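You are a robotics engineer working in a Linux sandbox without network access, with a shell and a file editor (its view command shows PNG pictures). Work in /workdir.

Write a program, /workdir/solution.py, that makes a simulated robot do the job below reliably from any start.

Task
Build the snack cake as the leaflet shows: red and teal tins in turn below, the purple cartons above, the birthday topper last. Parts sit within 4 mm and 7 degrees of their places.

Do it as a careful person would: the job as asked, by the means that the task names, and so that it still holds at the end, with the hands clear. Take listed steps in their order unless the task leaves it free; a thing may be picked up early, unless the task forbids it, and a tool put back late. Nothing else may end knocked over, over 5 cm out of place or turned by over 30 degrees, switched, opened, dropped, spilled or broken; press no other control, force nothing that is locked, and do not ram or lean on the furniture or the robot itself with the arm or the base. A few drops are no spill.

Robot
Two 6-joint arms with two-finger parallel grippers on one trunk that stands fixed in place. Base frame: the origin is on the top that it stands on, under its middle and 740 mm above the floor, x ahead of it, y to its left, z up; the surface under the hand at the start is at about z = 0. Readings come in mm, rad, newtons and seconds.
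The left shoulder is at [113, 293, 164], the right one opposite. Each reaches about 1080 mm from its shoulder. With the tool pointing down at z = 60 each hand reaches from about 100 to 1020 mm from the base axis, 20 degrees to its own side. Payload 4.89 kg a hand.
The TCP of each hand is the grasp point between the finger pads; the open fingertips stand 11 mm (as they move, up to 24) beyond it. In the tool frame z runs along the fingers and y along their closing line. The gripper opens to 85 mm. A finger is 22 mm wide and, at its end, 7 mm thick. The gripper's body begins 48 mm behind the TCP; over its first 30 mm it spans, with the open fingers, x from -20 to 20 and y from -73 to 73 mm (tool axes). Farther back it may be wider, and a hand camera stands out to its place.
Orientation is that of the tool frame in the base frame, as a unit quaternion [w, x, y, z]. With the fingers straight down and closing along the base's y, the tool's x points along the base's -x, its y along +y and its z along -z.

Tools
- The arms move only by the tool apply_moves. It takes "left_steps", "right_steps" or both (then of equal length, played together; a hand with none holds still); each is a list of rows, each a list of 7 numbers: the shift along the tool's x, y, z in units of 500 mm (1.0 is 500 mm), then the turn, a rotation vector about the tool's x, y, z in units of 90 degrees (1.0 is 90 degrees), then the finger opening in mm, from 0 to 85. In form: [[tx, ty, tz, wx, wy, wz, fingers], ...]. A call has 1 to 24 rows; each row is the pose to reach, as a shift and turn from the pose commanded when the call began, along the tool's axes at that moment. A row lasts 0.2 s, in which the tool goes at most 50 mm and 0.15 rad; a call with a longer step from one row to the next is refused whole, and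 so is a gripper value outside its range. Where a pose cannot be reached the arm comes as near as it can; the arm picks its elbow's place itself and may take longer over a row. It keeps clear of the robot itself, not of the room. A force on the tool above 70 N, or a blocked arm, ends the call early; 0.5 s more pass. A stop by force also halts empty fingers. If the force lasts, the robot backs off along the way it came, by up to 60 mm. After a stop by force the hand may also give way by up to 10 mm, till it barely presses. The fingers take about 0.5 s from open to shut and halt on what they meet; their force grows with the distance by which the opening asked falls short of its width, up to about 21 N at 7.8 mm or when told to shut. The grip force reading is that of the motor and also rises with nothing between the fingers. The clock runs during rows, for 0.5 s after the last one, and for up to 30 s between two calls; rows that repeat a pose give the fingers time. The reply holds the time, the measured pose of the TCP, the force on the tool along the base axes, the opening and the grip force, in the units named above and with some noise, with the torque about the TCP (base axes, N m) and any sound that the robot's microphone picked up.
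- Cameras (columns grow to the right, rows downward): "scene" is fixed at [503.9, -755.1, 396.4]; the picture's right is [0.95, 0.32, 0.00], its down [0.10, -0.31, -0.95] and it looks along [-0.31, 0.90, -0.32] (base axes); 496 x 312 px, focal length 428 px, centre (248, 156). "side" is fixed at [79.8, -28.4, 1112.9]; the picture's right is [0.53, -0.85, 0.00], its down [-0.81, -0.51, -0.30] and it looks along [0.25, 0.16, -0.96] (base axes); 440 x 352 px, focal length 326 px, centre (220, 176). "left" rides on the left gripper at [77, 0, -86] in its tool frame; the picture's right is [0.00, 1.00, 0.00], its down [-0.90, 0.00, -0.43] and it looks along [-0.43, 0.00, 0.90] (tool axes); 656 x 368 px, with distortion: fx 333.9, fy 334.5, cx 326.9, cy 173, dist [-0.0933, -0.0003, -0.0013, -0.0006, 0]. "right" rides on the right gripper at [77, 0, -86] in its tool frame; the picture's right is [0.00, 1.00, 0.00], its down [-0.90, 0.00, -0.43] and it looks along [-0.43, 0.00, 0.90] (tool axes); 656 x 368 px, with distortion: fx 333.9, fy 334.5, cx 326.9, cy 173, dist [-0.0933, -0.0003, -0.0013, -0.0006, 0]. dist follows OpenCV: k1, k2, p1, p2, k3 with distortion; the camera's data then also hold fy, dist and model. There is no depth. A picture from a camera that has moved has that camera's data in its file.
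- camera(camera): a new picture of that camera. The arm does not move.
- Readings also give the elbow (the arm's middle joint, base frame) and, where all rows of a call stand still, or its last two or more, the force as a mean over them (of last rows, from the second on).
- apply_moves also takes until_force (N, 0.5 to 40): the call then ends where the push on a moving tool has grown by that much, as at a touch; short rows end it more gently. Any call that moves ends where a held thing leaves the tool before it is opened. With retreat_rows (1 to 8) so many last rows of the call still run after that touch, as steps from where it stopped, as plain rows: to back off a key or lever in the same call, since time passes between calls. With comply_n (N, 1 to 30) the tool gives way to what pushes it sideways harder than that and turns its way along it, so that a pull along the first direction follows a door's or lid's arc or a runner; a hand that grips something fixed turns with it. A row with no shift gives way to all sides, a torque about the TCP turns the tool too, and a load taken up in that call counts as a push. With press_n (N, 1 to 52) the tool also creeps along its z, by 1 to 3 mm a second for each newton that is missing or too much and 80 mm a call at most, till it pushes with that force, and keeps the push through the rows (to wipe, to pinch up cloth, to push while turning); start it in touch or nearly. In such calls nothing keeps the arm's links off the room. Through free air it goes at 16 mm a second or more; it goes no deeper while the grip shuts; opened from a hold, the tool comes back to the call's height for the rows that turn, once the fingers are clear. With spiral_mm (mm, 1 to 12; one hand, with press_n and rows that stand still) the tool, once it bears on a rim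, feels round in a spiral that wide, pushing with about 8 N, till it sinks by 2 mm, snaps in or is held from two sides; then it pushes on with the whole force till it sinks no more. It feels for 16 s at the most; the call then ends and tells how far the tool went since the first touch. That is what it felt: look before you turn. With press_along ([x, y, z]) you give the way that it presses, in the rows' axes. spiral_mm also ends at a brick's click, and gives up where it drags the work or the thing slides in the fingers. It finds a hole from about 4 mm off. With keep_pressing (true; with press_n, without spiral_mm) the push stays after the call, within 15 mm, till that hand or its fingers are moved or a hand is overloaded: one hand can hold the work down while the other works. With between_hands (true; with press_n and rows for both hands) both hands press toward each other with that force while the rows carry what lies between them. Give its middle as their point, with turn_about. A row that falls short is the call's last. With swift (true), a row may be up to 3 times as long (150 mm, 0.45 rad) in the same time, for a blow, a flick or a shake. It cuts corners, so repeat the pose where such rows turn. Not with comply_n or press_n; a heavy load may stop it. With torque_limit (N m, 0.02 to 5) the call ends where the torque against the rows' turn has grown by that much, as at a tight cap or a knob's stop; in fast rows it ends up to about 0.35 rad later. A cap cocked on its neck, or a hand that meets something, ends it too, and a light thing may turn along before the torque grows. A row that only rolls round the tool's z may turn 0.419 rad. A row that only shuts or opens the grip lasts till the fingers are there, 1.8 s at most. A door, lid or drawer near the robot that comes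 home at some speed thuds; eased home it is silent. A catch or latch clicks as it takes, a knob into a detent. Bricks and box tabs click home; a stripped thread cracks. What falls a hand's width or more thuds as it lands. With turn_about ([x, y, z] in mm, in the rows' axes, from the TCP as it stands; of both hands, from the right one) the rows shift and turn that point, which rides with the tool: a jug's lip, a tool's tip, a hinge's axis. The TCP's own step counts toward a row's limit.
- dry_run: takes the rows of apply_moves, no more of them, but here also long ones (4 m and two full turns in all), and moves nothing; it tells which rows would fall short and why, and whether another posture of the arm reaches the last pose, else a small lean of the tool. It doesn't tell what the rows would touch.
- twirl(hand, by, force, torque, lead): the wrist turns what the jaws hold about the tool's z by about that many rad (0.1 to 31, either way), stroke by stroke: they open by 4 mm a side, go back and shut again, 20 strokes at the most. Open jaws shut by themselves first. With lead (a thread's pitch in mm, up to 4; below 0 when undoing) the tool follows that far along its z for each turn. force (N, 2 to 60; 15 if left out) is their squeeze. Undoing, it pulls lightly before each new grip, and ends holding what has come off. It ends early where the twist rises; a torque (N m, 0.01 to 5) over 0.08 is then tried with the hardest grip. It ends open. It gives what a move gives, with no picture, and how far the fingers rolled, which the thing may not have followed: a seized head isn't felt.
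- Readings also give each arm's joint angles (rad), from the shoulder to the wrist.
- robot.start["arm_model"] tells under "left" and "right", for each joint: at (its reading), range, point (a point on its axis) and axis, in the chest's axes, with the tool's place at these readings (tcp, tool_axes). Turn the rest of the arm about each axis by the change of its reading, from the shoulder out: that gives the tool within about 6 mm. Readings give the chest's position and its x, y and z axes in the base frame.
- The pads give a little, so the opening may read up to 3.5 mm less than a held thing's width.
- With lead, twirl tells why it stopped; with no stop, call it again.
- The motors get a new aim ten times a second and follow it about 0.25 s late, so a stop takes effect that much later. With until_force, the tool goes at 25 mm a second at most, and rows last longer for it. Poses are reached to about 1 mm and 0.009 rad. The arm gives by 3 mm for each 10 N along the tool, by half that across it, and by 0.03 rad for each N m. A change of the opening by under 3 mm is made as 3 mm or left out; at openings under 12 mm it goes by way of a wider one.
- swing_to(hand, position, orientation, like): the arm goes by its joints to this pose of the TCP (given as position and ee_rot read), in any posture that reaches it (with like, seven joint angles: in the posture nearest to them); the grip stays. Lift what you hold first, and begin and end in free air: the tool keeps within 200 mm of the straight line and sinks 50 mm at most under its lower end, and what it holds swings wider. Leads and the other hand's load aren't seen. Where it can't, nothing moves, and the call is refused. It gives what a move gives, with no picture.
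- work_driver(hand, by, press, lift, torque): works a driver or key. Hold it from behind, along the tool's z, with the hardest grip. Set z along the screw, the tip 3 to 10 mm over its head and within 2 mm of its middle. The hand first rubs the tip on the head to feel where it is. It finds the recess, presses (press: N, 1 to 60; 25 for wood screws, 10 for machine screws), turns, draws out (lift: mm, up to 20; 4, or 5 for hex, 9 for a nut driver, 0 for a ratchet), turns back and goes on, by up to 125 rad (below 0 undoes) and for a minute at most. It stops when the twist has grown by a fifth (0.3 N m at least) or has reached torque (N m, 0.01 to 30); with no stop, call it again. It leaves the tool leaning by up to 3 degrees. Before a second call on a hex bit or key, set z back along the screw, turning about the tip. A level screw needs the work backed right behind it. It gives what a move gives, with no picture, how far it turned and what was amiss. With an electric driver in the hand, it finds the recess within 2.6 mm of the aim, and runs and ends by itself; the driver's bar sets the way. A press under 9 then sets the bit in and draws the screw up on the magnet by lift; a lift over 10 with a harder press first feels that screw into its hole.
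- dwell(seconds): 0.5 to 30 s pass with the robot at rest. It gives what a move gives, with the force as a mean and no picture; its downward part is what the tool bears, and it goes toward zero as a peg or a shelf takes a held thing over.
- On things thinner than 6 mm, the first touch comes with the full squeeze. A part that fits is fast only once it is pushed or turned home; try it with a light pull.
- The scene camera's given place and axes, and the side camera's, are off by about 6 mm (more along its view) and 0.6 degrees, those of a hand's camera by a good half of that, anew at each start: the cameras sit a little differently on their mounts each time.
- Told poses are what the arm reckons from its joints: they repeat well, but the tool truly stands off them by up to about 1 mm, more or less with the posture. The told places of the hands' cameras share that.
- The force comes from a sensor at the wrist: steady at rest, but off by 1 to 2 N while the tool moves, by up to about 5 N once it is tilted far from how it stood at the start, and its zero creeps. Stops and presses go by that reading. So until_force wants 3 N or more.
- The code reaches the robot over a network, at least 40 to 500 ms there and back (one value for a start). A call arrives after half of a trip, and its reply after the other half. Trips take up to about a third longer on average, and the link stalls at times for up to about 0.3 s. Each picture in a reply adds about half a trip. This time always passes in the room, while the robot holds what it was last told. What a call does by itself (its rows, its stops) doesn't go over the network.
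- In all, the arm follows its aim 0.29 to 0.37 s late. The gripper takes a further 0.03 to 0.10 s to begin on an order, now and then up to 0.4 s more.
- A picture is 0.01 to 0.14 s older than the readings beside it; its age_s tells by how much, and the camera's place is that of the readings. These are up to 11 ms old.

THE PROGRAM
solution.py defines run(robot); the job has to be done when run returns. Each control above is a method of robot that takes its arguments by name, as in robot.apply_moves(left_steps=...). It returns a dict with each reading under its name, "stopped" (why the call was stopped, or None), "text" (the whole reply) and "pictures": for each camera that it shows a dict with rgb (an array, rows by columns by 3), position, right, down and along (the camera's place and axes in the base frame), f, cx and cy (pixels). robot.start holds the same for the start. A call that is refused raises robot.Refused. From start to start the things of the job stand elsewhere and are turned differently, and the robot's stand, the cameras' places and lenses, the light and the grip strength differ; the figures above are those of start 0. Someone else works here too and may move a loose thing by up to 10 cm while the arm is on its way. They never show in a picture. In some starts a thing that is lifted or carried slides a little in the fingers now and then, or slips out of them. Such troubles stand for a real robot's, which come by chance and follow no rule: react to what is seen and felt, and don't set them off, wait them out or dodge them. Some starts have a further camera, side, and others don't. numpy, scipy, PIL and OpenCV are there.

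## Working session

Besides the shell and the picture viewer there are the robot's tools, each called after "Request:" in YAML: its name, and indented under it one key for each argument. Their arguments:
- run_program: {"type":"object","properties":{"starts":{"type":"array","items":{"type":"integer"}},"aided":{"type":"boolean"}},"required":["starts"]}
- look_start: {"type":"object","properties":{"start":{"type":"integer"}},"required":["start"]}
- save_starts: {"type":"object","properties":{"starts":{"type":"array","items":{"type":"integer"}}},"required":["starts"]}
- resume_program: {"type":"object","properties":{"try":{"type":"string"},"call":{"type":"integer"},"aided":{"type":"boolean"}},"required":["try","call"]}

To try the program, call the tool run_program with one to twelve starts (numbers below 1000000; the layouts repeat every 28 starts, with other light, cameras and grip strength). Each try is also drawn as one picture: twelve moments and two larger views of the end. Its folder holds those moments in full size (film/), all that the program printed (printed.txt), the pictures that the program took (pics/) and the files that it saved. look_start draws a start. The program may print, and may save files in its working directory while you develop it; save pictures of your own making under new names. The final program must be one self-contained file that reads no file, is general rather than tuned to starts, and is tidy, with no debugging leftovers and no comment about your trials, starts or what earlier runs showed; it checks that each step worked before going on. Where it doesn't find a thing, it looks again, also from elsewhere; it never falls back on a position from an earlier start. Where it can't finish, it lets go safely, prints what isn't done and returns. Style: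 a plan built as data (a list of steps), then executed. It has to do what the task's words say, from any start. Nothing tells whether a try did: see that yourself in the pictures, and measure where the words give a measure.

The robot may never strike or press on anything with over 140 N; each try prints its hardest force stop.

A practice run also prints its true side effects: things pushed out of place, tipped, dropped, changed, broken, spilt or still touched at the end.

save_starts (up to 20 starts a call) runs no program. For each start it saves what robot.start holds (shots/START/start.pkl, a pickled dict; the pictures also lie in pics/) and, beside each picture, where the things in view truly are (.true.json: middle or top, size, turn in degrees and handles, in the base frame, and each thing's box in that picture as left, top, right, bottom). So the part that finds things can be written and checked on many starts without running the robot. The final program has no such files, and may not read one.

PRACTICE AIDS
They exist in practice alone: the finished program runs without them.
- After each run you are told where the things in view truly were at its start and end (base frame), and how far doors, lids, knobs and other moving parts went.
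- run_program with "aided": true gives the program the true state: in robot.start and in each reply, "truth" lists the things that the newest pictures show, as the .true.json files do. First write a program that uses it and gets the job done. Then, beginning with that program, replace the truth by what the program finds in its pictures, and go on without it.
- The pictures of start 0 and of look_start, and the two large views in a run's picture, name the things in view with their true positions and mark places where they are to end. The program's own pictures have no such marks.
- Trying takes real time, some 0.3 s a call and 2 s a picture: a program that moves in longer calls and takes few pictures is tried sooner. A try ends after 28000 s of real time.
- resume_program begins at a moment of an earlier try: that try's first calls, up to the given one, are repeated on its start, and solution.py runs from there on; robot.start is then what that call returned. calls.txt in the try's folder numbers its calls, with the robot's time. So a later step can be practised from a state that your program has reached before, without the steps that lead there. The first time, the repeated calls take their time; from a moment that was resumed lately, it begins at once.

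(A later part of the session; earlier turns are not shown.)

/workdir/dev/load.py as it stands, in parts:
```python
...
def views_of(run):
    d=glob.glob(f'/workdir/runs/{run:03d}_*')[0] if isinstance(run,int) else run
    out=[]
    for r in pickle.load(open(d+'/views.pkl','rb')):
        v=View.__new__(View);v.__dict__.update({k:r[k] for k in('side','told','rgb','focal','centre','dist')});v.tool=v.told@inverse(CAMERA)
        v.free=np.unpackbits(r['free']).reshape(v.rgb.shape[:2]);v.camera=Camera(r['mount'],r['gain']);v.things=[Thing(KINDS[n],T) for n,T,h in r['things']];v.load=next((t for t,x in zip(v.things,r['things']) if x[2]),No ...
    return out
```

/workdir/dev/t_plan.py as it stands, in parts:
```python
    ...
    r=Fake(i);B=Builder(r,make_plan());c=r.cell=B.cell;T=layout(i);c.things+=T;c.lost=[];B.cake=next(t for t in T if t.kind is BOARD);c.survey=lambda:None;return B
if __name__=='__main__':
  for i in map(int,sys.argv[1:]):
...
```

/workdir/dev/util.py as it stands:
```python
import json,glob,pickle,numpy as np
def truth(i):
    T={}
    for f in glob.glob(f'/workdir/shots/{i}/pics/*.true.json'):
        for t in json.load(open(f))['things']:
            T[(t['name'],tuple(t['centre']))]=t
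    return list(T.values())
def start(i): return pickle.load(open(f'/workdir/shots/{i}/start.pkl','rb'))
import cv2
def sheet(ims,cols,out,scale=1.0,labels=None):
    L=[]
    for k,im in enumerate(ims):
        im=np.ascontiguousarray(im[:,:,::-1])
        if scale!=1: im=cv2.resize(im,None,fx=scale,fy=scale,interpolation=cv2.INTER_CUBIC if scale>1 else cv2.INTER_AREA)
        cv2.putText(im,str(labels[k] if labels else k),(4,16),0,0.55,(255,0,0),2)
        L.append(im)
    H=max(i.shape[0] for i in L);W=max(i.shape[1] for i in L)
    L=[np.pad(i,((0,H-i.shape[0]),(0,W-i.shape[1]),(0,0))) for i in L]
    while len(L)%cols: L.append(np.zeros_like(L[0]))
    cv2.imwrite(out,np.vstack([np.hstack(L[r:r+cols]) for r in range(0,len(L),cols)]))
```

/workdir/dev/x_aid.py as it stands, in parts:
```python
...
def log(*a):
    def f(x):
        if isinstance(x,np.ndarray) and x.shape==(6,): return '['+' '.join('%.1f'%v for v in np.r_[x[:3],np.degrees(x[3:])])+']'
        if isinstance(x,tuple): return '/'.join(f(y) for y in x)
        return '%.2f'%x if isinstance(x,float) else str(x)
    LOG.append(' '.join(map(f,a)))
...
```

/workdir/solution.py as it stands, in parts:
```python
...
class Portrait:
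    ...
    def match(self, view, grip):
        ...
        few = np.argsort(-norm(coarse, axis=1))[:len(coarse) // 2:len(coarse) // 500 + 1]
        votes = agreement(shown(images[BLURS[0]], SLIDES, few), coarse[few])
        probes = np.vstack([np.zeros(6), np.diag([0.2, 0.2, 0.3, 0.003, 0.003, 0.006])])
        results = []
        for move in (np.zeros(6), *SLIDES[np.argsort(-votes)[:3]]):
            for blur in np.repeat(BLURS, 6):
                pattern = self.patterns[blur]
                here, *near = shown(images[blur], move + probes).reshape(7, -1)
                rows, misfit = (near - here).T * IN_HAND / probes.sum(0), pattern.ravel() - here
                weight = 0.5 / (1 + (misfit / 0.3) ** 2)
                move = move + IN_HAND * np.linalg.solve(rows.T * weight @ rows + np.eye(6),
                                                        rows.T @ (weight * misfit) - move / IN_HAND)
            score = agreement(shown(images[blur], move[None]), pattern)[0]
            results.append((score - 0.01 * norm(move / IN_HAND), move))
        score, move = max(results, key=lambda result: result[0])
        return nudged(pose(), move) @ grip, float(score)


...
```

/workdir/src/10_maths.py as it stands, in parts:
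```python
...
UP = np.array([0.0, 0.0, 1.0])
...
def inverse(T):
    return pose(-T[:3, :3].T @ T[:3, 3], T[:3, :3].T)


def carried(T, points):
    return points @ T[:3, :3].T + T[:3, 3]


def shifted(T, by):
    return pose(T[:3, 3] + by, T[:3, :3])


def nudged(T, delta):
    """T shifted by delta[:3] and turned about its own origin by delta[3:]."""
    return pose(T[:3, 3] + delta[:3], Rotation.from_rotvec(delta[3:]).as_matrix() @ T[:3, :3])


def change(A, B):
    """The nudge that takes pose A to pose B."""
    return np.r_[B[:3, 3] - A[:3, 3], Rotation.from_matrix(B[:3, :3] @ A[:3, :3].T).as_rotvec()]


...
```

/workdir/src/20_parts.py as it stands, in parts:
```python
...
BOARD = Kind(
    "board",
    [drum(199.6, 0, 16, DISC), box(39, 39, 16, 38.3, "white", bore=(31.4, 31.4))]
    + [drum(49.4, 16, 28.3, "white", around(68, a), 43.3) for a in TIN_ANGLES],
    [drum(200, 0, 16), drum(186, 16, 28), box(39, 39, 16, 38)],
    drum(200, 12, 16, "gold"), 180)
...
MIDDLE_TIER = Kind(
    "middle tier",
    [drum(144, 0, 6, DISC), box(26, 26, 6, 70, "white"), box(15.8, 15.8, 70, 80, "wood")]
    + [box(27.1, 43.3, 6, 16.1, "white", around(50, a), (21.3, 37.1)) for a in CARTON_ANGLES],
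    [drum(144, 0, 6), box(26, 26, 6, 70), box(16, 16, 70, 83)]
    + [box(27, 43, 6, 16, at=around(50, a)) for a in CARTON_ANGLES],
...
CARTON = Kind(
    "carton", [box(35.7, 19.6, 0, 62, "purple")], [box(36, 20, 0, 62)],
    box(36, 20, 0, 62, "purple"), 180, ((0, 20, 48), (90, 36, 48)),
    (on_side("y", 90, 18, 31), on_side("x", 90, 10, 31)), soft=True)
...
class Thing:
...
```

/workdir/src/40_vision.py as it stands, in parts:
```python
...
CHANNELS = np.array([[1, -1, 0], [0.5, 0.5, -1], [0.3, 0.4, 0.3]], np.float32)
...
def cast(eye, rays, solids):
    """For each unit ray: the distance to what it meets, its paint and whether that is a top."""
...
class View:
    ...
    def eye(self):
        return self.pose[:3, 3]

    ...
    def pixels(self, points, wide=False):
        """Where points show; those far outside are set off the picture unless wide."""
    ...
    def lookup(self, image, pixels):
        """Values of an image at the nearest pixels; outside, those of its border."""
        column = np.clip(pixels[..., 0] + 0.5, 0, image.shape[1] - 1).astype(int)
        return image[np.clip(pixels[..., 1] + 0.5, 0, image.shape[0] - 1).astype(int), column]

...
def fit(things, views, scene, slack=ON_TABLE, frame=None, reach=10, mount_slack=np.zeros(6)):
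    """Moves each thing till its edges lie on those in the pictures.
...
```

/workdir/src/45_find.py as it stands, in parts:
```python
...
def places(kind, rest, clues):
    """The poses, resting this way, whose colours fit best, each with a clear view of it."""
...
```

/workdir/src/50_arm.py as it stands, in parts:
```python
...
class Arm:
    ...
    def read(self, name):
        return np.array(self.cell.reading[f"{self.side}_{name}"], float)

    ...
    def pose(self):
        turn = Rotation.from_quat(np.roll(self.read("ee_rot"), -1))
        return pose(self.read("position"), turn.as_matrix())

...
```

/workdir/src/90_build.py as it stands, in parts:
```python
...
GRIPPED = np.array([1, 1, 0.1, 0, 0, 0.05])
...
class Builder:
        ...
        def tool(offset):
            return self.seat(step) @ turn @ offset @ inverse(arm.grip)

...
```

View /workdir/runs/038_start0/film.png

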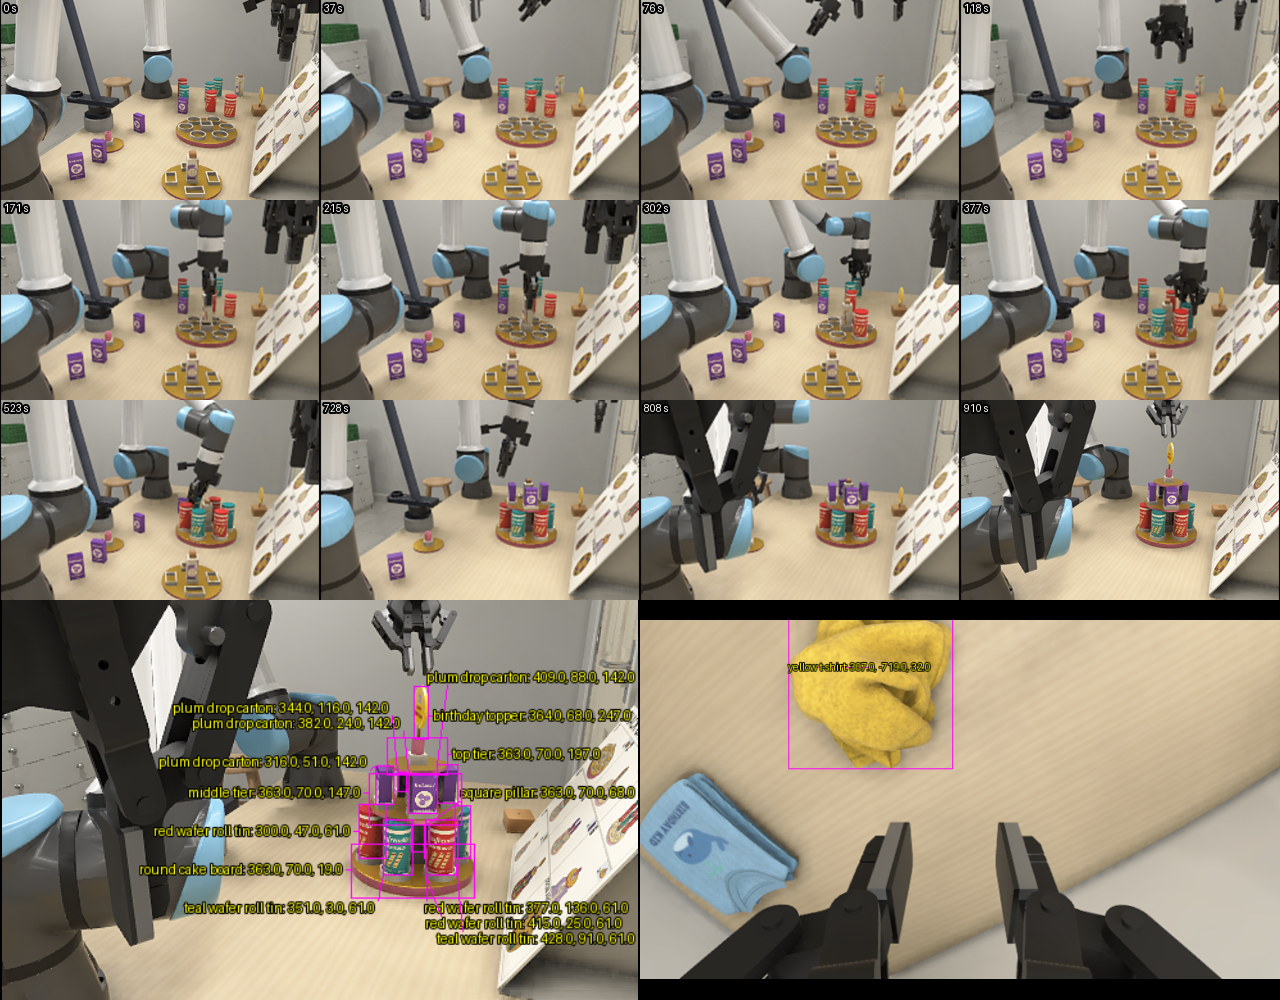

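```bash
cd /workdir && for s in 0 3 1; do echo "--- $s"; grep -E "^(==|  load|  gripped)" runs/038_start$s/log.txt | sed 's/ #.*//' | awk '/^==/{printf "\n%s %s %s %s:", $2,$3,$(NF-3),$(NF-1);next} /gripped/{printf " g%s",$2;next} {printf " %s", $2}'; echo; done; sed -n '/== topper/,$p' runs/038_start3/log.txt | head -30;  sed -n '/== carton True right/,/down/p' runs/038_start3/log.txt; sed -n '/== top tier True right/,/down/p' runs/038_start3/log.txt; grep -A14 "== red tin True left 11" runs/038_start1/log.txt;  grep -A14 "== carton True right 17" runs/038_start1/log.txt
```

```text
--- 0

pillar True left 0.00: g0.54/56 0.89 0.87 0.90 0.90 0.88 0.91 0.89 0.87 0.89 0.89 0.88 0.78
red tin left 0.00: g0.67/245 0.90 0.90 0.87
teal tin left 0.00: g0.75/252 0.93 0.92 0.89
teal tin left 0.00: g0.80/244 0.92 0.91 0.87
red tin left 0.00: g0.68/249 0.90 0.88 0.84
red tin left 45.00: g1.00/51 0.63 0.62 0.49
teal tin left 15.00: g0.31/247 0.70 0.71 0.70
middle tier right 0.00: g0.83/773 0.82 0.86 0.86
carton True left 0.00: g0.61/83 0.92 0.90 0.78
carton True left 0.00: g0.55/82 0.93 0.91 0.81
carton True right 15.00: g0.65/78 0.80 0.78 0.71
carton True right 45.00: g0.86/22 0.81 0.59 0.67
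top tier left 0.00: g0.99/245 0.71 0.71 0.73
topper True left 30.00:
topper True left 30.00:
topper True left 30.00: g0.62/39 0.80 0.76 0.86
--- 3

pillar True left 0.00: g0.43/56 0.89 0.83 0.80
teal tin left 0.00: g0.64/266 0.85 0.89 0.87
red tin left 0.00: g0.88/267 0.95 0.94 0.89
red tin left 0.00: g0.83/266 0.94 0.92 0.90
teal tin left 0.00: g0.51/264 0.93 0.92 0.91
teal tin left 15.00: g0.38/268 0.65 0.61 0.50
red tin left 30.00: g0.84/55 0.70 0.63 0.54
middle tier left 0.00: g0.83/743 0.84 0.89 0.87
carton True left 0.00: g0.83/83 0.97 0.97 0.75
carton True left 0.00: g0.79/84 0.95 0.95 0.73
carton True left 0.00: g0.83/86 0.95 0.89 0.78
carton True right 15.00: g0.90/82 0.85 0.81 0.60 0.60 0.54 0.36 0.57 0.55 0.42 0.43 0.43 0.20 0.32 0.33 0.30
carton True left 0.00: g0.80/87 0.93 0.84 0.69
top tier right 0.00: g0.87/256 0.42 0.39 0.56 0.63 0.73
top tier left 0.00: g0.86/245 0.62 0.66 0.73
topper True left 30.00:
topper True left 30.00:
topper True left 30.00:
--- 1

pillar True left 0.00: g0.54/52 0.88 0.88 0.90 0.87 0.88 0.90 0.87 0.88 0.91 0.87 0.87 0.90 0.90 0.94 0.94
pillar True left 0.00: g0.43/53 0.90 0.89 0.92 0.90 0.89 0.77
red tin left 0.00: g0.56/228 0.91 0.90 0.83
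teal tin left 0.00: g0.59/223 0.88 0.88 0.83
teal tin left 0.00: g0.57/227 0.93 0.90 0.86
red tin left 0.00: g0.59/224 0.91 0.89 0.86
red tin left 30.00: g0.42/92 0.69 0.39 0.78 0.74 0.75
red tin left 0.00: g0.71/223 0.92 0.92 0.88
teal tin left 0.00: g0.59/225 0.90 0.90 0.88
middle tier right 0.00: g0.84/661 0.90 0.91 0.90
carton True left 0.00: g0.62/72 0.93 0.92 0.73
carton True left 0.00: g0.66/73 0.95 0.95 0.73
carton True right 0.00: g0.63/76 0.88 0.86 0.76
carton True right 30.00: g0.78/90 0.51 0.25 0.93 0.93 0.91
carton True left 0.00: g0.65/75 0.96 0.91 0.80
top tier right 0.00: g0.87/246 0.66 0.64 0.70
topper True left 30.00: g0.73/41 0.69 0.67 0.67 0.68 0.68 0.76
== topper True left 5.35 30.00 789.10 #135
  see topper 1.00/63 [1.8 0.0 -0.1 0.0 0.0 -0.2] #136
  see topper 0.88/78 [1.8 6.1 -0.1 0.0 0.0 -0.2]
TROUBLE the part is not between the fingers
== topper True left 5.34 30.00 800.80 #137
  see topper 0.77/66 [2.3 7.2 0.0 0.0 0.0 0.1] #138
  see topper 0.89/75 [-2.5 -7.6 -0.3 0.0 0.0 0.3]
TROUBLE the part is not between the fingers
== topper True left 5.34 30.00 810.80 #139
  see topper 0.96/67 [-1.6 -4.7 -0.1 0.0 0.0 -0.1] #140
  see topper 0.89/83 [2.4 7.4 -0.0 0.0 0.0 0.1]
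TROUBLE the part is not between the fingers
== carton True right 8.55 15.00 543.30 #93
  see carton 0.69/100 [3.3 4.7 -0.1 0.0 0.0 -0.8] #94
  see carton 0.98/165 [0.7 -0.9 0.7 0.0 0.0 0.4]
  touch 1.00 35.60 2.0
  gap 35.60 2.0 #95
  gripped 0.90/82 [0.2 -0.1 -0.0 0.0 0.0 -0.5] 0.57
  load 0.85 [-0.3 -0.0 0.5 0.2 -0.0 -0.1] 1.3 #96
  cake 0.67/854 [2.4 0.3 -0.3 0.0 0.0 0.4]
  base 0.78/449 [0.0 0.0 -0.2 -0.1 0.1 0.1]
  load 0.81 [-0.3 -0.1 0.1 0.2 -0.2 0.1] 1.3 #97
  cake 0.69/884 [-0.3 -0.0 0.1 0.0 0.0 -0.0]
  base 0.80/461 [0.0 0.1 -0.1 -0.0 -0.0 0.0]
  load 0.60 [3.1 -0.0 -3.0 0.5 12.4 -0.2] 1.9 #98
  in 1 9.69 [0.2 -1.5 3.2 -12.4 -0.4 0.2] [0.5 1.5 1.7]
  load 0.60 [-0.2 -0.1 -0.4 0.4 -0.3 0.2] 1.7 #99
  cake 0.72/901 [0.3 -0.2 -0.3 0.0 0.0 0.3]
  base 0.82/495 [0.1 -0.1 0.2 -0.1 -0.0 -0.2]
  load 0.54 [-0.3 -0.1 1.4 0.4 1.0 0.3] 1.2 #100
  cake 0.72/868 [-0.3 0.1 -0.0 0.0 0.0 0.1]
  base 0.82/491 [0.1 0.0 0.1 0.0 0.0 -0.0]
  load 0.36 [-3.9 -0.2 -2.2 0.4 -7.5 0.2] 0.9 #101
  in 0 9.71 [0.4 0.7 -1.3 0.1 0.1 0.0] [-0.1  0.7 -0.3]
  load 0.57 [-3.4 -0.1 1.8 0.3 -3.5 0.6] 1.6 #102
  cake 0.74/875 [-0.0 -0.3 -0.2 0.0 0.0 -0.2]
  base 0.81/513 [0.1 0.0 0.2 0.1 -0.0 -0.0]
  load 0.55 [1.7 -0.3 -4.8 0.6 -2.6 0.5] 1.1 #103
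  cake 0.77/907 [-0.4 0.1 0.0 0.0 0.0 -0.0]
  base 0.81/529 [0.1 0.1 0.0 0.0 0.0 0.0]
  load 0.42 [0.7 0.0 -1.0 0.4 8.5 -0.1] 1.6 #104
  in 1 9.62 [0.6 0.2 0.8 -8.6 -0.5 0.4] [0.4 1.4 1.8]
  load 0.43 [1.2 -0.2 -2.9 0.5 -0.9 0.6] 2.0 #105
  cake 0.81/865 [0.0 0.3 -0.5 0.0 0.0 0.5]
  base 0.84/551 [0.1 -0.1 0.2 -0.1 0.0 0.0]
  load 0.43 [0.4 -0.1 0.1 0.3 0.6 0.5] 1.2 #106
  cake 0.77/901 [-0.0 -0.4 0.2 0.0 0.0 -0.0]
  base 0.77/544 [0.1 0.0 0.0 0.0 0.0 0.0]
  load 0.20 [-3.8 0.0 -4.5 0.3 1.8 0.0] 1.6 #107
  in 0 9.71 [0.2 0.5 -0.8 -0.1 0.0 0.1] [1.4 1.1 1.1]
TROUBLE the carton does not go into its place
  load 0.32 [-4.0 -0.1 -0.1 0.2 6.7 0.3] 1.4 #108
  load 0.33 [-3.7 -0.1 -0.6 0.3 6.4 0.3] 1.0 #109
  load 0.30 [-4.1 -0.0 0.0 0.3 6.7 0.3] 1.5 #110
  down [1.0 0.9 -1.3 0.2 0.0 -0.1] #111
== top tier True right 6.44 0.00 704.60 #119
  see top tier 1.00/224 [-0.6 0.0 0.6 0.0 0.0 1.0] #120
  see top tier 0.90/352 [-0.2 -0.4 -0.2 0.0 0.0 -0.3]
  gap 26.00 42.5 #121
  gripped 0.87/256 [0.0 -0.1 -0.0 0.0 0.0 0.5] 0.49
  load 0.42 [-1.0 -0.1 2.5 0.4 1.1 0.6] 41.8 #122
  cake 0.73/785 [1.5 0.8 -0.5 0.0 0.0 0.4]
  base 0.82/237 [-0.1 -0.2 -0.1 -0.0 -0.0 -0.1]
  load 0.39 [1.2 -0.1 -3.2 0.5 -2.1 0.5] 42.1 #123
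TROUBLE the top tier has slipped
  load 0.56 [0.4 -0.4 -1.6 0.5 -1.2 0.5] 42.3 #124
  load 0.63 [0.3 0.1 -0.3 -0.0 0.1 0.2] 42.3 #125
  stop 0 stopped in row 9 (right hand): the force on the tool changed by as much as was asked; the 
  load 0.73 [0.1 0.0 -0.2 0.0 0.0 0.2] 41.8 #126
  down [0.4 0.1 0.9 -0.0 -0.0 -0.4] #127
== red tin True left 11.80 30.00 398.00 #73
  see red tin 0.88/191 [1.7 -3.4 0.2 0.0 0.0 0.0]
  see teal tin 0.00/0 [0.0 0.0 0.0 0.0 0.0 0.0] #74
  see red tin 0.64/143 [0.0 0.2 0.2 0.0 0.0 0.0]
  see teal tin 0.00/0 [0.0 0.0 0.0 0.0 0.0 0.0]
  touch 1.00 41.50 1.2
  gap 40.30 7.5 #75
  gripped 0.42/92 [0.0 0.1 -0.0 0.0 0.0 0.0] 0.29
  load 0.69 [0.6 0.4 1.1 -0.2 0.7 -0.0] 7.6 #76
  cake 0.78/888 [0.8 -0.4 -0.6 0.0 0.0 0.1]
  load 0.39 [-1.3 0.4 1.1 -0.2 -0.3 -0.3] 7.8 #77
TROUBLE the red tin has slipped
  load 0.78 [1.3 0.2 -0.6 -0.2 0.5 -0.1] 8.2 #78
  load 0.74 [-1.0 0.3 0.3 -0.1 -0.4 -0.2] 7.6 #79
  stop 0 stopped in row 8 (left hand): the force on the tool changed by as much as was asked; the c
== carton True right 17.13 30.00 673.80 #124
  see carton 1.00/106 [-0.7 -0.8 -0.1 0.0 0.0 -0.1] #125
  see carton 0.99/175 [-0.1 -0.4 0.6 0.0 0.0 -0.2]
  touch 1.00 36.00 0.3
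  touch 1.25 35.50 1.2
  gap 34.10 7.7 #126
  gripped 0.78/90 [-0.7 0.3 0.0 0.0 0.0 -0.0] 0.63
  load 0.51 [-0.1 -0.0 0.8 0.1 0.8 0.0] 7.3 #127
  cake 0.54/659 [-1.1 0.9 -0.7 0.0 0.0 -0.8]
  base 0.63/288 [0.2 -0.2 -0.1 -0.0 0.2 -0.7]
  load 0.25 [-0.4 0.1 0.7 -0.0 0.2 0.1] 7.6 #128
TROUBLE the carton has slipped
  load 0.93 [-0.0 -0.0 -0.4 0.0 -0.6 0.1] 7.9 #129
  load 0.93 [0.0 -0.0 -0.0 0.0 -0.1 0.1] 7.5 #130
  stop 0 stopped in row 9 (right hand): the force on the tool changed by as much as was asked; the 
```

```bash
cd /workdir/dev && cat > a.py <<'E'
from load import *
A=views_of('/workdir/runs/038_start3');B=views_of('/workdir/runs/038_start1')
L=[(A,k) for k in (95,96,98,101,107,121,122,123,135,136,137,138)]+[(B,k) for k in (75,77,126,128)]
sheet([V[k].rgb[30:,130:530] for V,k in L],4,'/tmp/a.png',1.1,[k for V,k in L])
E
python a.py
```

```text
(no output)
```

View /tmp/a.png

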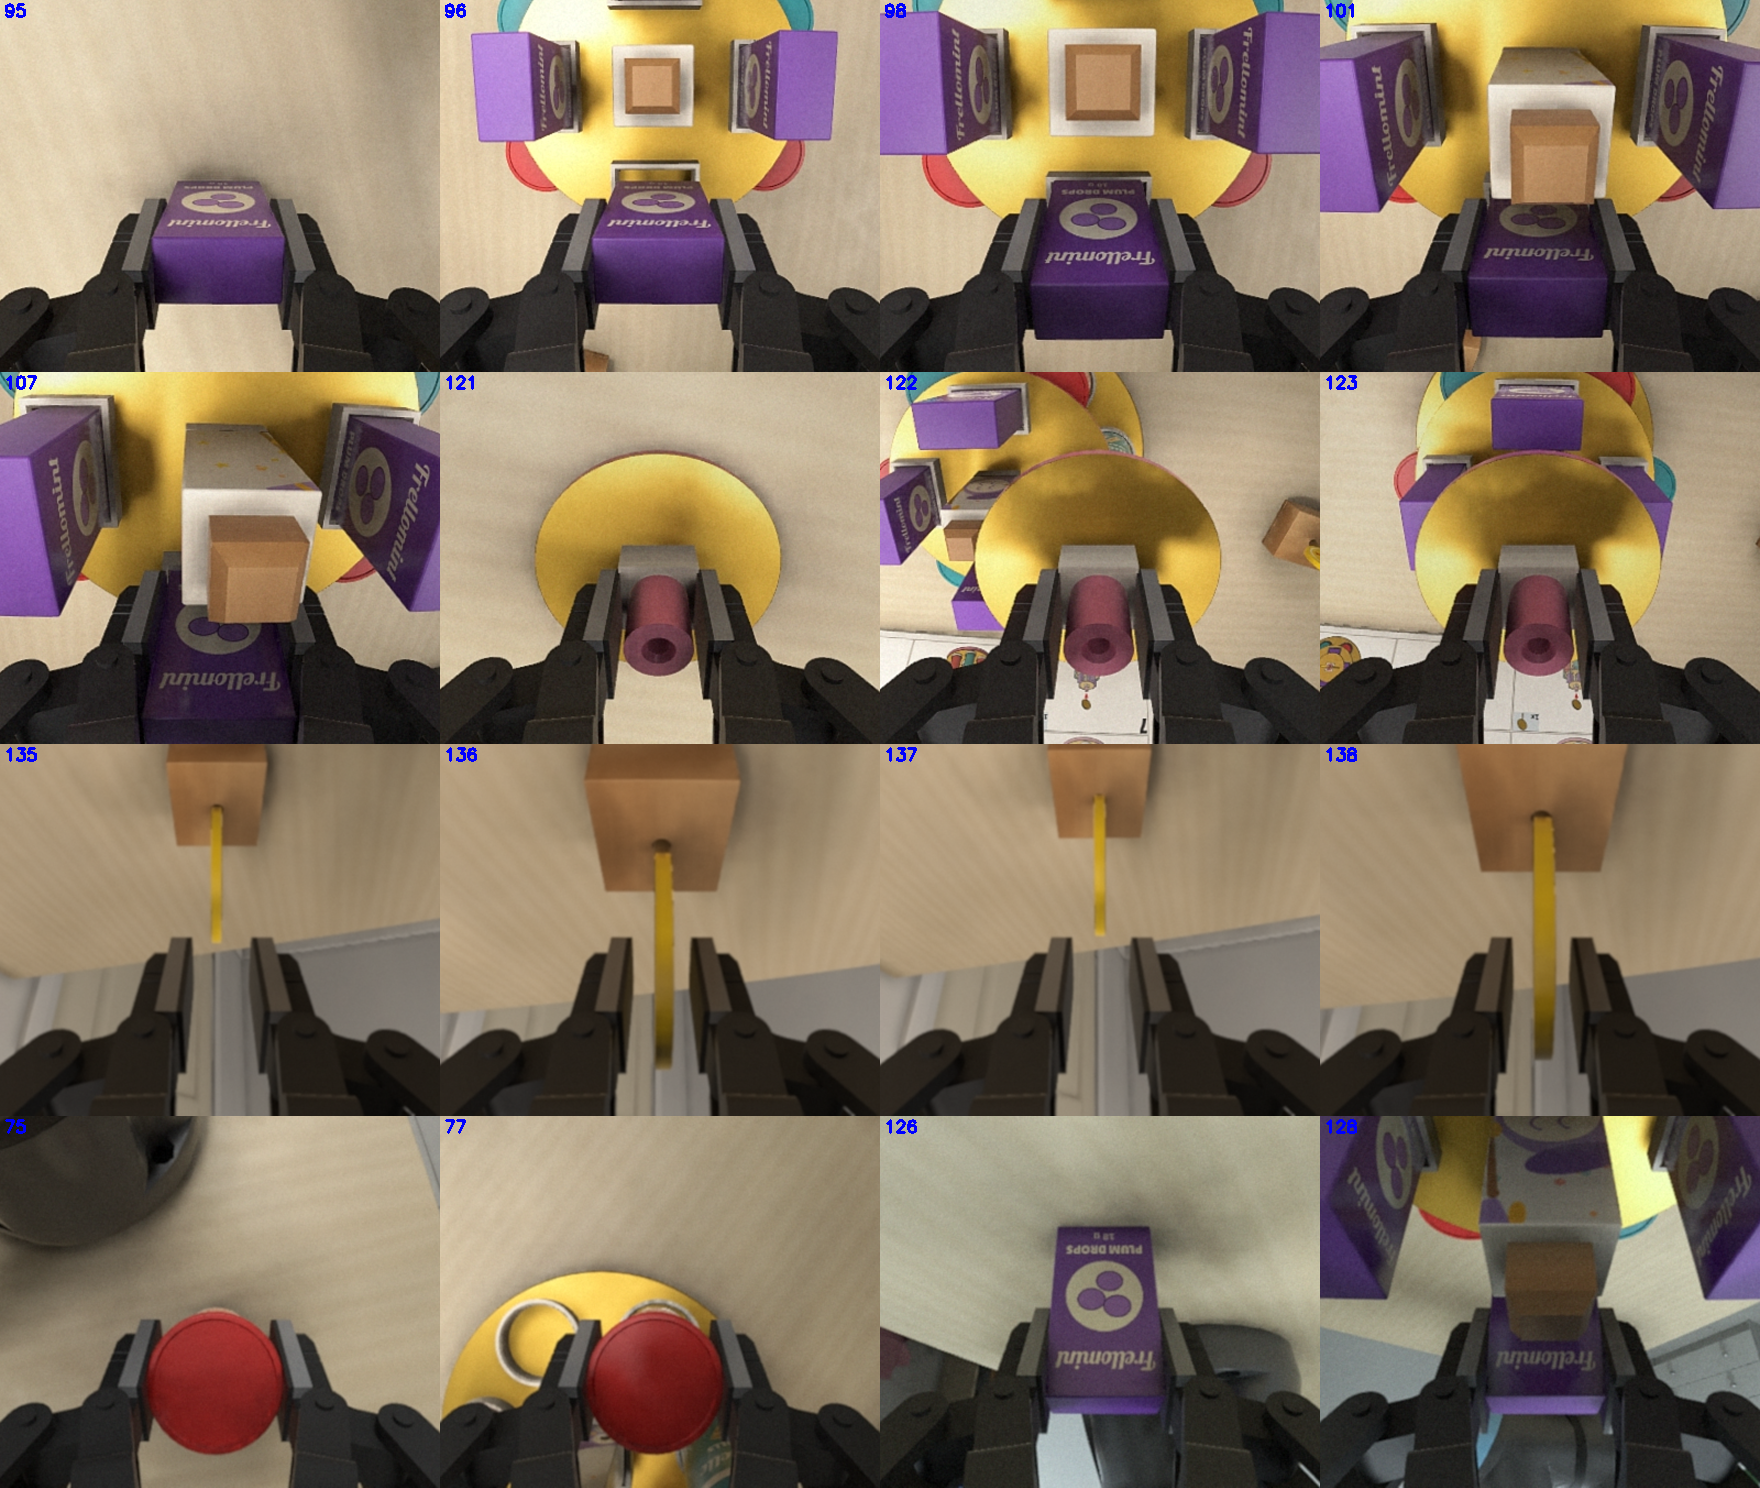

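```bash
cd /workdir && cat > src/47_track.py <<'E'
# ---------------------------------------------------------------- following a part in the fingers

IN_HAND = np.array([3, 0.4, 5, 0.006, 0.1, 0.01])
SLIDES = np.array([(x, 0, z, 0, turn, 0) for x in np.arange(-7.5, 8, 1.5) for z in range(-16, 17, 2)
                   for turn in np.arange(-0.28, 0.3, 0.04)])
COARSE, FINE = 2.6, 1.1


def relief(view, blur):
    """The pattern of a picture, freed from light and shade."""
    free = view.free.astype(np.float32)
    image = cv2.transform(np.log(view.rgb + np.float32(12)), CHANNELS) * free[..., None]
    fine, coarse = (cv2.GaussianBlur(image, (0, 0), size)
                    / (cv2.GaussianBlur(free, (0, 0), size)[..., None] + 1e-3) for size in (blur, 2.5 * blur))
    return np.tanh(12 * (fine - coarse)) * free[..., None]


def sampled(image, pixels):
    """Values of an image between its pixels, for rows of places."""
    return cv2.remap(image, pixels.astype(np.float32), None, cv2.INTER_LINEAR)


def agreement(values, pattern):
    return (values * pattern).sum((1, 2)) / np.sqrt((values ** 2).sum((1, 2)) * (pattern ** 2).sum() + 1)


def in_sight(view, points, scene):
    """Which points a view shows, with no thing of the scene before or close beside them."""
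    solids = [replace(s, half=s.half + 1.5) for thing in scene for s in thing.solids("hull")]
    far = norm(points - view.eye, axis=1)
    depth = cast(view.eye, (points - view.eye) / far[:, None], solids)[0]
    return (depth > far) & (view.lookup(view.free, view.pixels(points)) > 0)


class Portrait:
    """How a part looked as it was gripped; by this its slides in the fingers are measured."""

    def __init__(self, view, thing, scene):
        x, y = np.mgrid[-1:1:0.004, -0.5:0.6:0.004].reshape(2, -1)
        rays = np.c_[x, y, np.ones(len(x))] @ view.pose[:3, :3].T
        rays /= norm(rays, axis=1, keepdims=True)
        depth = cast(view.eye, rays, thing.solids("looks"))[0]
        points = view.eye + (rays * depth[:, None])[depth < np.inf]
        points = points[in_sight(view, points, [other for other in scene if other is not thing])]
        self.patterns = {blur: sampled(relief(view, blur), view.pixels(points)[None])[0]
                         for blur in (COARSE, FINE)}
        vivid = np.argsort(-norm(self.patterns[FINE], axis=1))[:np.clip(len(points) // 2, 600, 3000)]
        self.points = carried(inverse(thing.pose), points[vivid])
        self.patterns = {blur: pattern[vivid] for blur, pattern in self.patterns.items()}

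    def match(self, view, grip, scene):
        """The part's pose in the tool's frame now, and from 0 to 1 how well the picture agrees."""
        seen = in_sight(view, carried(view.tool @ grip, self.points), scene)
        if seen.sum() < 150:
            return grip, 0.0
        points = carried(grip, self.points[seen])
        images = {blur: relief(view, blur) for blur in self.patterns}
        patterns = {blur: pattern[seen] for blur, pattern in self.patterns.items()}

        def shown(blur, moves, few=slice(None)):
            turns = Rotation.from_rotvec(moves[:, 3:]).as_matrix().transpose(0, 2, 1)
            moved = carried(view.tool, points[few] @ turns + moves[:, None, :3])
            return sampled(images[blur], view.pixels(moved))

        def refined(move, slack):
            probes = np.vstack([np.zeros(6), np.diag([0.2, 0.2, 0.3, 0.003, 0.003, 0.006])])
            for blur in (COARSE,) * 5 * bool(move.any()) + (FINE,) * 6:
                here, *near = shown(blur, move + probes).reshape(7, -1)
                rows, misfit = (near - here).T * slack / probes.sum(0), patterns[blur].ravel() - here
                weight = 0.5 / (1 + (misfit / 0.3) ** 2)
                move = move + slack * np.linalg.solve(rows.T * weight @ rows + np.eye(6),
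                                                      rows.T @ (weight * misfit) - move / slack)
            return move

        few = slice(None, None, len(points) // 500 + 1)
        votes = agreement(shown(COARSE, SLIDES, few), patterns[COARSE][few])
        moves = np.array([refined(np.zeros(6), np.minimum(IN_HAND, [0.02] * 3 + [0.0005] * 3) * (1, 9, 1, 1, 1, 1)),
                          *(refined(move, IN_HAND) for move in (np.zeros(6), *SLIDES[np.argsort(-votes)[:3]]))])
        scores = agreement(shown(FINE, moves), patterns[FINE])
        best = np.argmin((1.05 - scores) * (1 + 0.25 * np.minimum(norm(moves / IN_HAND, axis=1), 1) ** 0.5))
        self.debug = scores, moves
        return nudged(pose(), moves[best]) @ grip, float(scores[best])
E
cd dev && cat > t_track.py <<'E'
from load import *
import re
def episodes(run):
    V=views_of(run);L=open(run+'/log.txt').read().split('\n');refs=[]
    for a,b in zip(L,L[1:]):
        if b.startswith('  gripped'): refs.append(int(re.findall(r'#(\d+)',a)[-1]))
    placed=[]
    for r in refs:
        ks=[];j=r+1
        while j<len(V) and V[j].load is not None: ks.append(j);j+=1
        yield V,r,ks
def scene_of(v):
    # rebuild the cake from its parts
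    out=[t for t in v.things if t is not v.load]
    return out
if __name__=='__main__':
  for run in sys.argv[1:]:
    for V,ref,ks in episodes('/workdir/runs/'+run):
        if not ks: continue
        v=V[ref];k=V[ks[0]].load.kind
        t=min((t for t in v.things if t.kind is k),key=lambda t:norm(t.pose[:3,3]-v.tool[:3,3]));fit([t],[v],v.things,GRIPPED,reach=5)
        P=Portrait(v,t,v.things);g=inverse(v.tool)@t.pose;o=[]
        for j in ks[:5]:
            sc=scene_of(V[j])
            if k is CARTON:
                b=next(t for t in sc if t.kind is BOARD);sc.append(Thing(MIDDLE_TIER,shifted(b.pose,107*UP)))
            G,s=P.match(V[j],g,sc);d=change(g,G);g=G;o.append('%.2f(%.2f)[%.1f %.1f %.1f %.1f]'%(s,P.debug[0][0],*d[:3],np.degrees(d[4])))
        print(ref,k.name[:5],*o)
E
python t_track.py 038_start3 038_start1 2>&1 | grep -v Warn
```

```text
18 pilla 0.93(0.93)[0.0 0.0 0.0 -0.0] 0.89(0.89)[-0.0 0.0 0.0 -0.0] 0.93(0.93)[-0.0 0.0 0.0 -0.0]
25 teal  0.94(0.94)[0.0 0.0 0.0 0.0] 0.96(0.96)[-0.0 -0.0 -0.0 0.0] 0.96(0.93)[-0.3 -0.1 -0.3 -0.0]
32 red t 0.99(0.99)[0.0 0.0 -0.0 0.0] 0.99(0.99)[0.0 0.0 -0.0 0.0] 0.98(0.94)[-1.2 -0.5 -0.7 -0.9]
39 red t 0.99(0.99)[0.0 0.0 -0.0 0.0] 0.98(0.98)[-0.0 0.0 -0.0 0.0] 0.97(0.97)[-0.0 0.0 -0.0 0.0]
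46 teal  0.99(0.99)[-0.0 -0.0 -0.0 -0.0] 0.98(0.98)[-0.0 -0.0 -0.0 -0.0] 0.98(0.96)[-0.1 0.0 -0.5 -0.0]
53 teal  0.71(0.71)[0.0 0.1 0.0 -0.0] 0.84(0.84)[-0.0 -0.0 -0.0 -0.0] 0.80(0.49)[-0.7 -0.0 -0.6 -1.1]
60 red t 0.76(0.76)[-0.0 0.1 0.0 0.0] 0.69(0.69)[-0.0 0.1 -0.0 0.0] 0.60(0.46)[2.3 0.0 -0.9 0.7]
Traceback (most recent call last):
  File "/workdir/dev/t_track.py", line 22, in <module>
    P=Portrait(v,t,v.things);g=inverse(v.tool)@t.pose;o=[]
  File "/workdir/src/47_track.py", line 45, in __init__
    self.patterns = {blur: sampled(relief(view, blur), view.pixels(points)[None])[0]
                           ~~~~~~~^^^^^^^^^^^^^^^^^^^^^^^^^^^^^^^^^^^^^^^^^^^^^^^
  File "/workdir/src/47_track.py", line 20, in sampled
    return cv2.remap(image, pixels.astype(np.float32), None, cv2.INTER_LINEAR)
           ~~~~~~~~~^^^^^^^^^^^^^^^^^^^^^^^^^^^^^^^^^^^^^^^^^^^^^^^^^^^^^^^^^^
cv2.error: OpenCV(4.12.0) /io/opencv/modules/imgproc/src/imgwarp.cpp:1713: error: (-215:Assertion failed) dst.cols < SHRT_MAX && dst.rows < SHRT_MAX && src.cols < SHRT_MAX && src.rows < SHRT_MAX in function 'remap'
```

```bash
cd /workdir && python - <<'E'
def sub(f,a,b):
    s=open(f).read();assert s.count(a)==1,(f,a,s.count(a));open(f,'w').write(s.replace(a,b))
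f='src/47_track.py'
sub(f,'''if other is not thing])]
''','''if other is not thing])]
        points = points[::len(points) // 30000 + 1]
''')
sub(f,'''        moves = np.array([refined(np.zeros(6), np.minimum(IN_HAND, [0.02] * 3 + [0.0005] * 3) * (1, 9, 1, 1, 1, 1)),
                          *(refined(move, IN_HAND) for move in (np.zeros(6), *SLIDES[np.argsort(-votes)[:3]]))])
''','''        still = np.zeros(6)
        moves = np.array([still, *map(refined, (still, *SLIDES[np.argsort(-votes)[:3]]))])
''')
s=open(f).read().replace('def refined(move, slack)','def refined(move)').replace('* slack / probes','* IN_HAND / probes').replace('move + slack * np','move + IN_HAND * np').replace('move / slack)','move / IN_HAND)').replace('''                                                      rows.T @''','''                                                        rows.T @''');open(f,'w').write(s)
E
cd dev; python t_track.py 038_start3 038_start1 038_start0 2>&1 | grep -v Warn | sed 's/-0.0/0/g;s/0\.0 /0 /g;s/\[0 0 0 0.0\]/=/g;s/\[0 0 0 0\]/=/g'
```

```text
18 pilla 0.93(0.93)= 0.89(0.89)= 0.93(0.93)=
25 teal  0.94(0.94)= 0.96(0.96)= 0.96(0.90)[-0.3 -0.1 -0.3 0]
32 red t 0.99(0.99)= 0.99(0.99)= 0.98(0.92)[-1.2 -0.4 -0.7 -0.9]
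39 red t 0.99(0.99)= 0.98(0.98)= 0.97(0.97)=
46 teal  0.99(0.99)= 0.98(0.98)= 0.98(0.93)[-0.3 0 0.1 0.1]
53 teal  0.70(0.70)= 0.84(0.84)= 0.80(0.44)[-0.7 0.1 -0.6 -1.1]
60 red t 0.75(0.75)= 0.69(0.69)= 0.60(0.45)[1.6 0.1 -1.2 0.2]
67 middl 0.92(0.92)= 0.94(0.94)= 0.92(0.92)=
74 carto 0.99(0.99)= 0.98(0.98)= 0.99(0.99)=
81 carto 0.98(0.98)= 0.97(0.97)= 0.99(0.97)[-0.3 0 0 -0.6]
88 carto 0.96(0.96)= 0.90(0.90)= 0.89(0.89)=
95 carto 0.91(0.91)= 0.86(0.86)= 0.71(-0.14)[2.6 0 -5.6 8.8] 0.77(0.62)[1.3 0 1.9 4.1] 0.73(0.73)=
114 carto 0.96(0.96)= 0.87(0.87)= 0.88(0.88)=
121 top t 0.41(0.41)= 0.50(0.50)= 0.62(0.62)= 0.74(0.74)= 0.85(0.85)=
130 top t 0.61(0.61)= 0.69(0.69)= 0.77(0.77)=
18 pilla 0.91(0.91)= 0.92(0.92)= 0.94(0.94)= 0.91(0.91)= 0.92(0.92)=
37 pilla 0.93(0.93)= 0.94(0.94)= 0.95(0.95)= 0.93(0.93)= 0.93(0.93)=
47 red t 0.97(0.97)= 0.97(0.97)= 0.95(0.95)=
54 teal  0.94(0.94)= 0.94(0.94)= 0.95(0.83)[-1.0 -0.1 -0.1 -1.0]
61 teal  0.98(0.98)= 0.96(0.96)= 0.96(0.94)[-0.9 0.1 0.2 -0.7]
68 red t 0.98(0.98)= 0.95(0.95)= 0.96(0.85)[-1.5 0.1 0.2 -1.2]
75 red t 0.75(0.75)= 0.66(0.66)= 0.82(0.82)= 0.81(0.81)= 0.81(0.60)[1.1 0.3 0.4 1.0]
84 red t 0.97(0.97)= 0.97(0.97)= 0.97(0.89)[-1.1 -0.2 0 -1.0]
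91 teal  0.97(0.97)= 0.96(0.96)= 0.96(0.96)=
98 middl 0.96(0.96)= 0.97(0.97)= 0.96(0.96)=
105 carto 0.97(0.97)= 0.96(0.96)= 0.98(0.98)=
112 carto 0.98(0.98)= 0.98(0.98)= 0.99(0.99)=
119 carto 0.93(0.93)= 0.91(0.91)= 0.93(0.93)=
126 carto 0.98(0.98)= 0.98(0.98)= 0.97(0.97)= 0.97(0.97)= 0.95(0.95)=
135 carto 0.98(0.98)= 0.93(0.93)= 0.93(0.93)=
142 top t 0.74(0.74)= 0.74(0.74)= 0.81(0.81)=
149 toppe 0.78(0.78)= 0.79(0.79)= 0.78(0.78)= 0.81(0.81)= 0.79(0.79)=
21 pilla 0.94(0.94)= 0.93(0.93)= 0.95(0.95)= 0.94(0.94)= 0.93(0.93)=
37 red t 0.97(0.97)= 0.96(0.96)= 0.96(0.81)[1.5 -0.3 -0.3 1.3]
44 teal  0.97(0.97)= 0.97(0.97)= 0.96(0.94)[-0.7 0.1 -0.3 -0.7]
51 teal  0.96(0.96)= 0.96(0.96)= 0.96(0.96)=
58 red t 0.97(0.97)= 0.94(0.94)= 0.93(0.93)=
65 red t 0.65(0.02)[8.6 0.3 8.1 9.1] 0.63(0.63)= 0.50(0.33)[-0.4 0.1 -1.1 -1.1]
72 teal  0.76(0.76)= 0.79(0.30)[0 0.6 -0.3 -0.6] 0.76(0.76)=
79 middl 0.92(0.92)= 0.96(0.16)[0.3 0.1 3.5 0.2] 0.95(0.95)=
86 carto 0.97(09)[-0.1 -0.2 3.3 -0.3] 0.94(0.94)= 0.97(0.97)=
93 carto 0.96(0.96)= 0.95(0.95)= 0.97(0.97)=
100 carto 0.87(0.87)= 0.85(0.85)= 0.86(0.86)=
107 carto 0.82(0.82)= 0.59(0.59)= 0.64(0.64)=
114 top t 0.80(0.80)= 0.78(0.78)= 0.79(0.79)=
125 toppe 0.91(0.89)[0 -0.1 -0.5 -0.1] 0.91(0.91)= 0.92(0.92)=
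```

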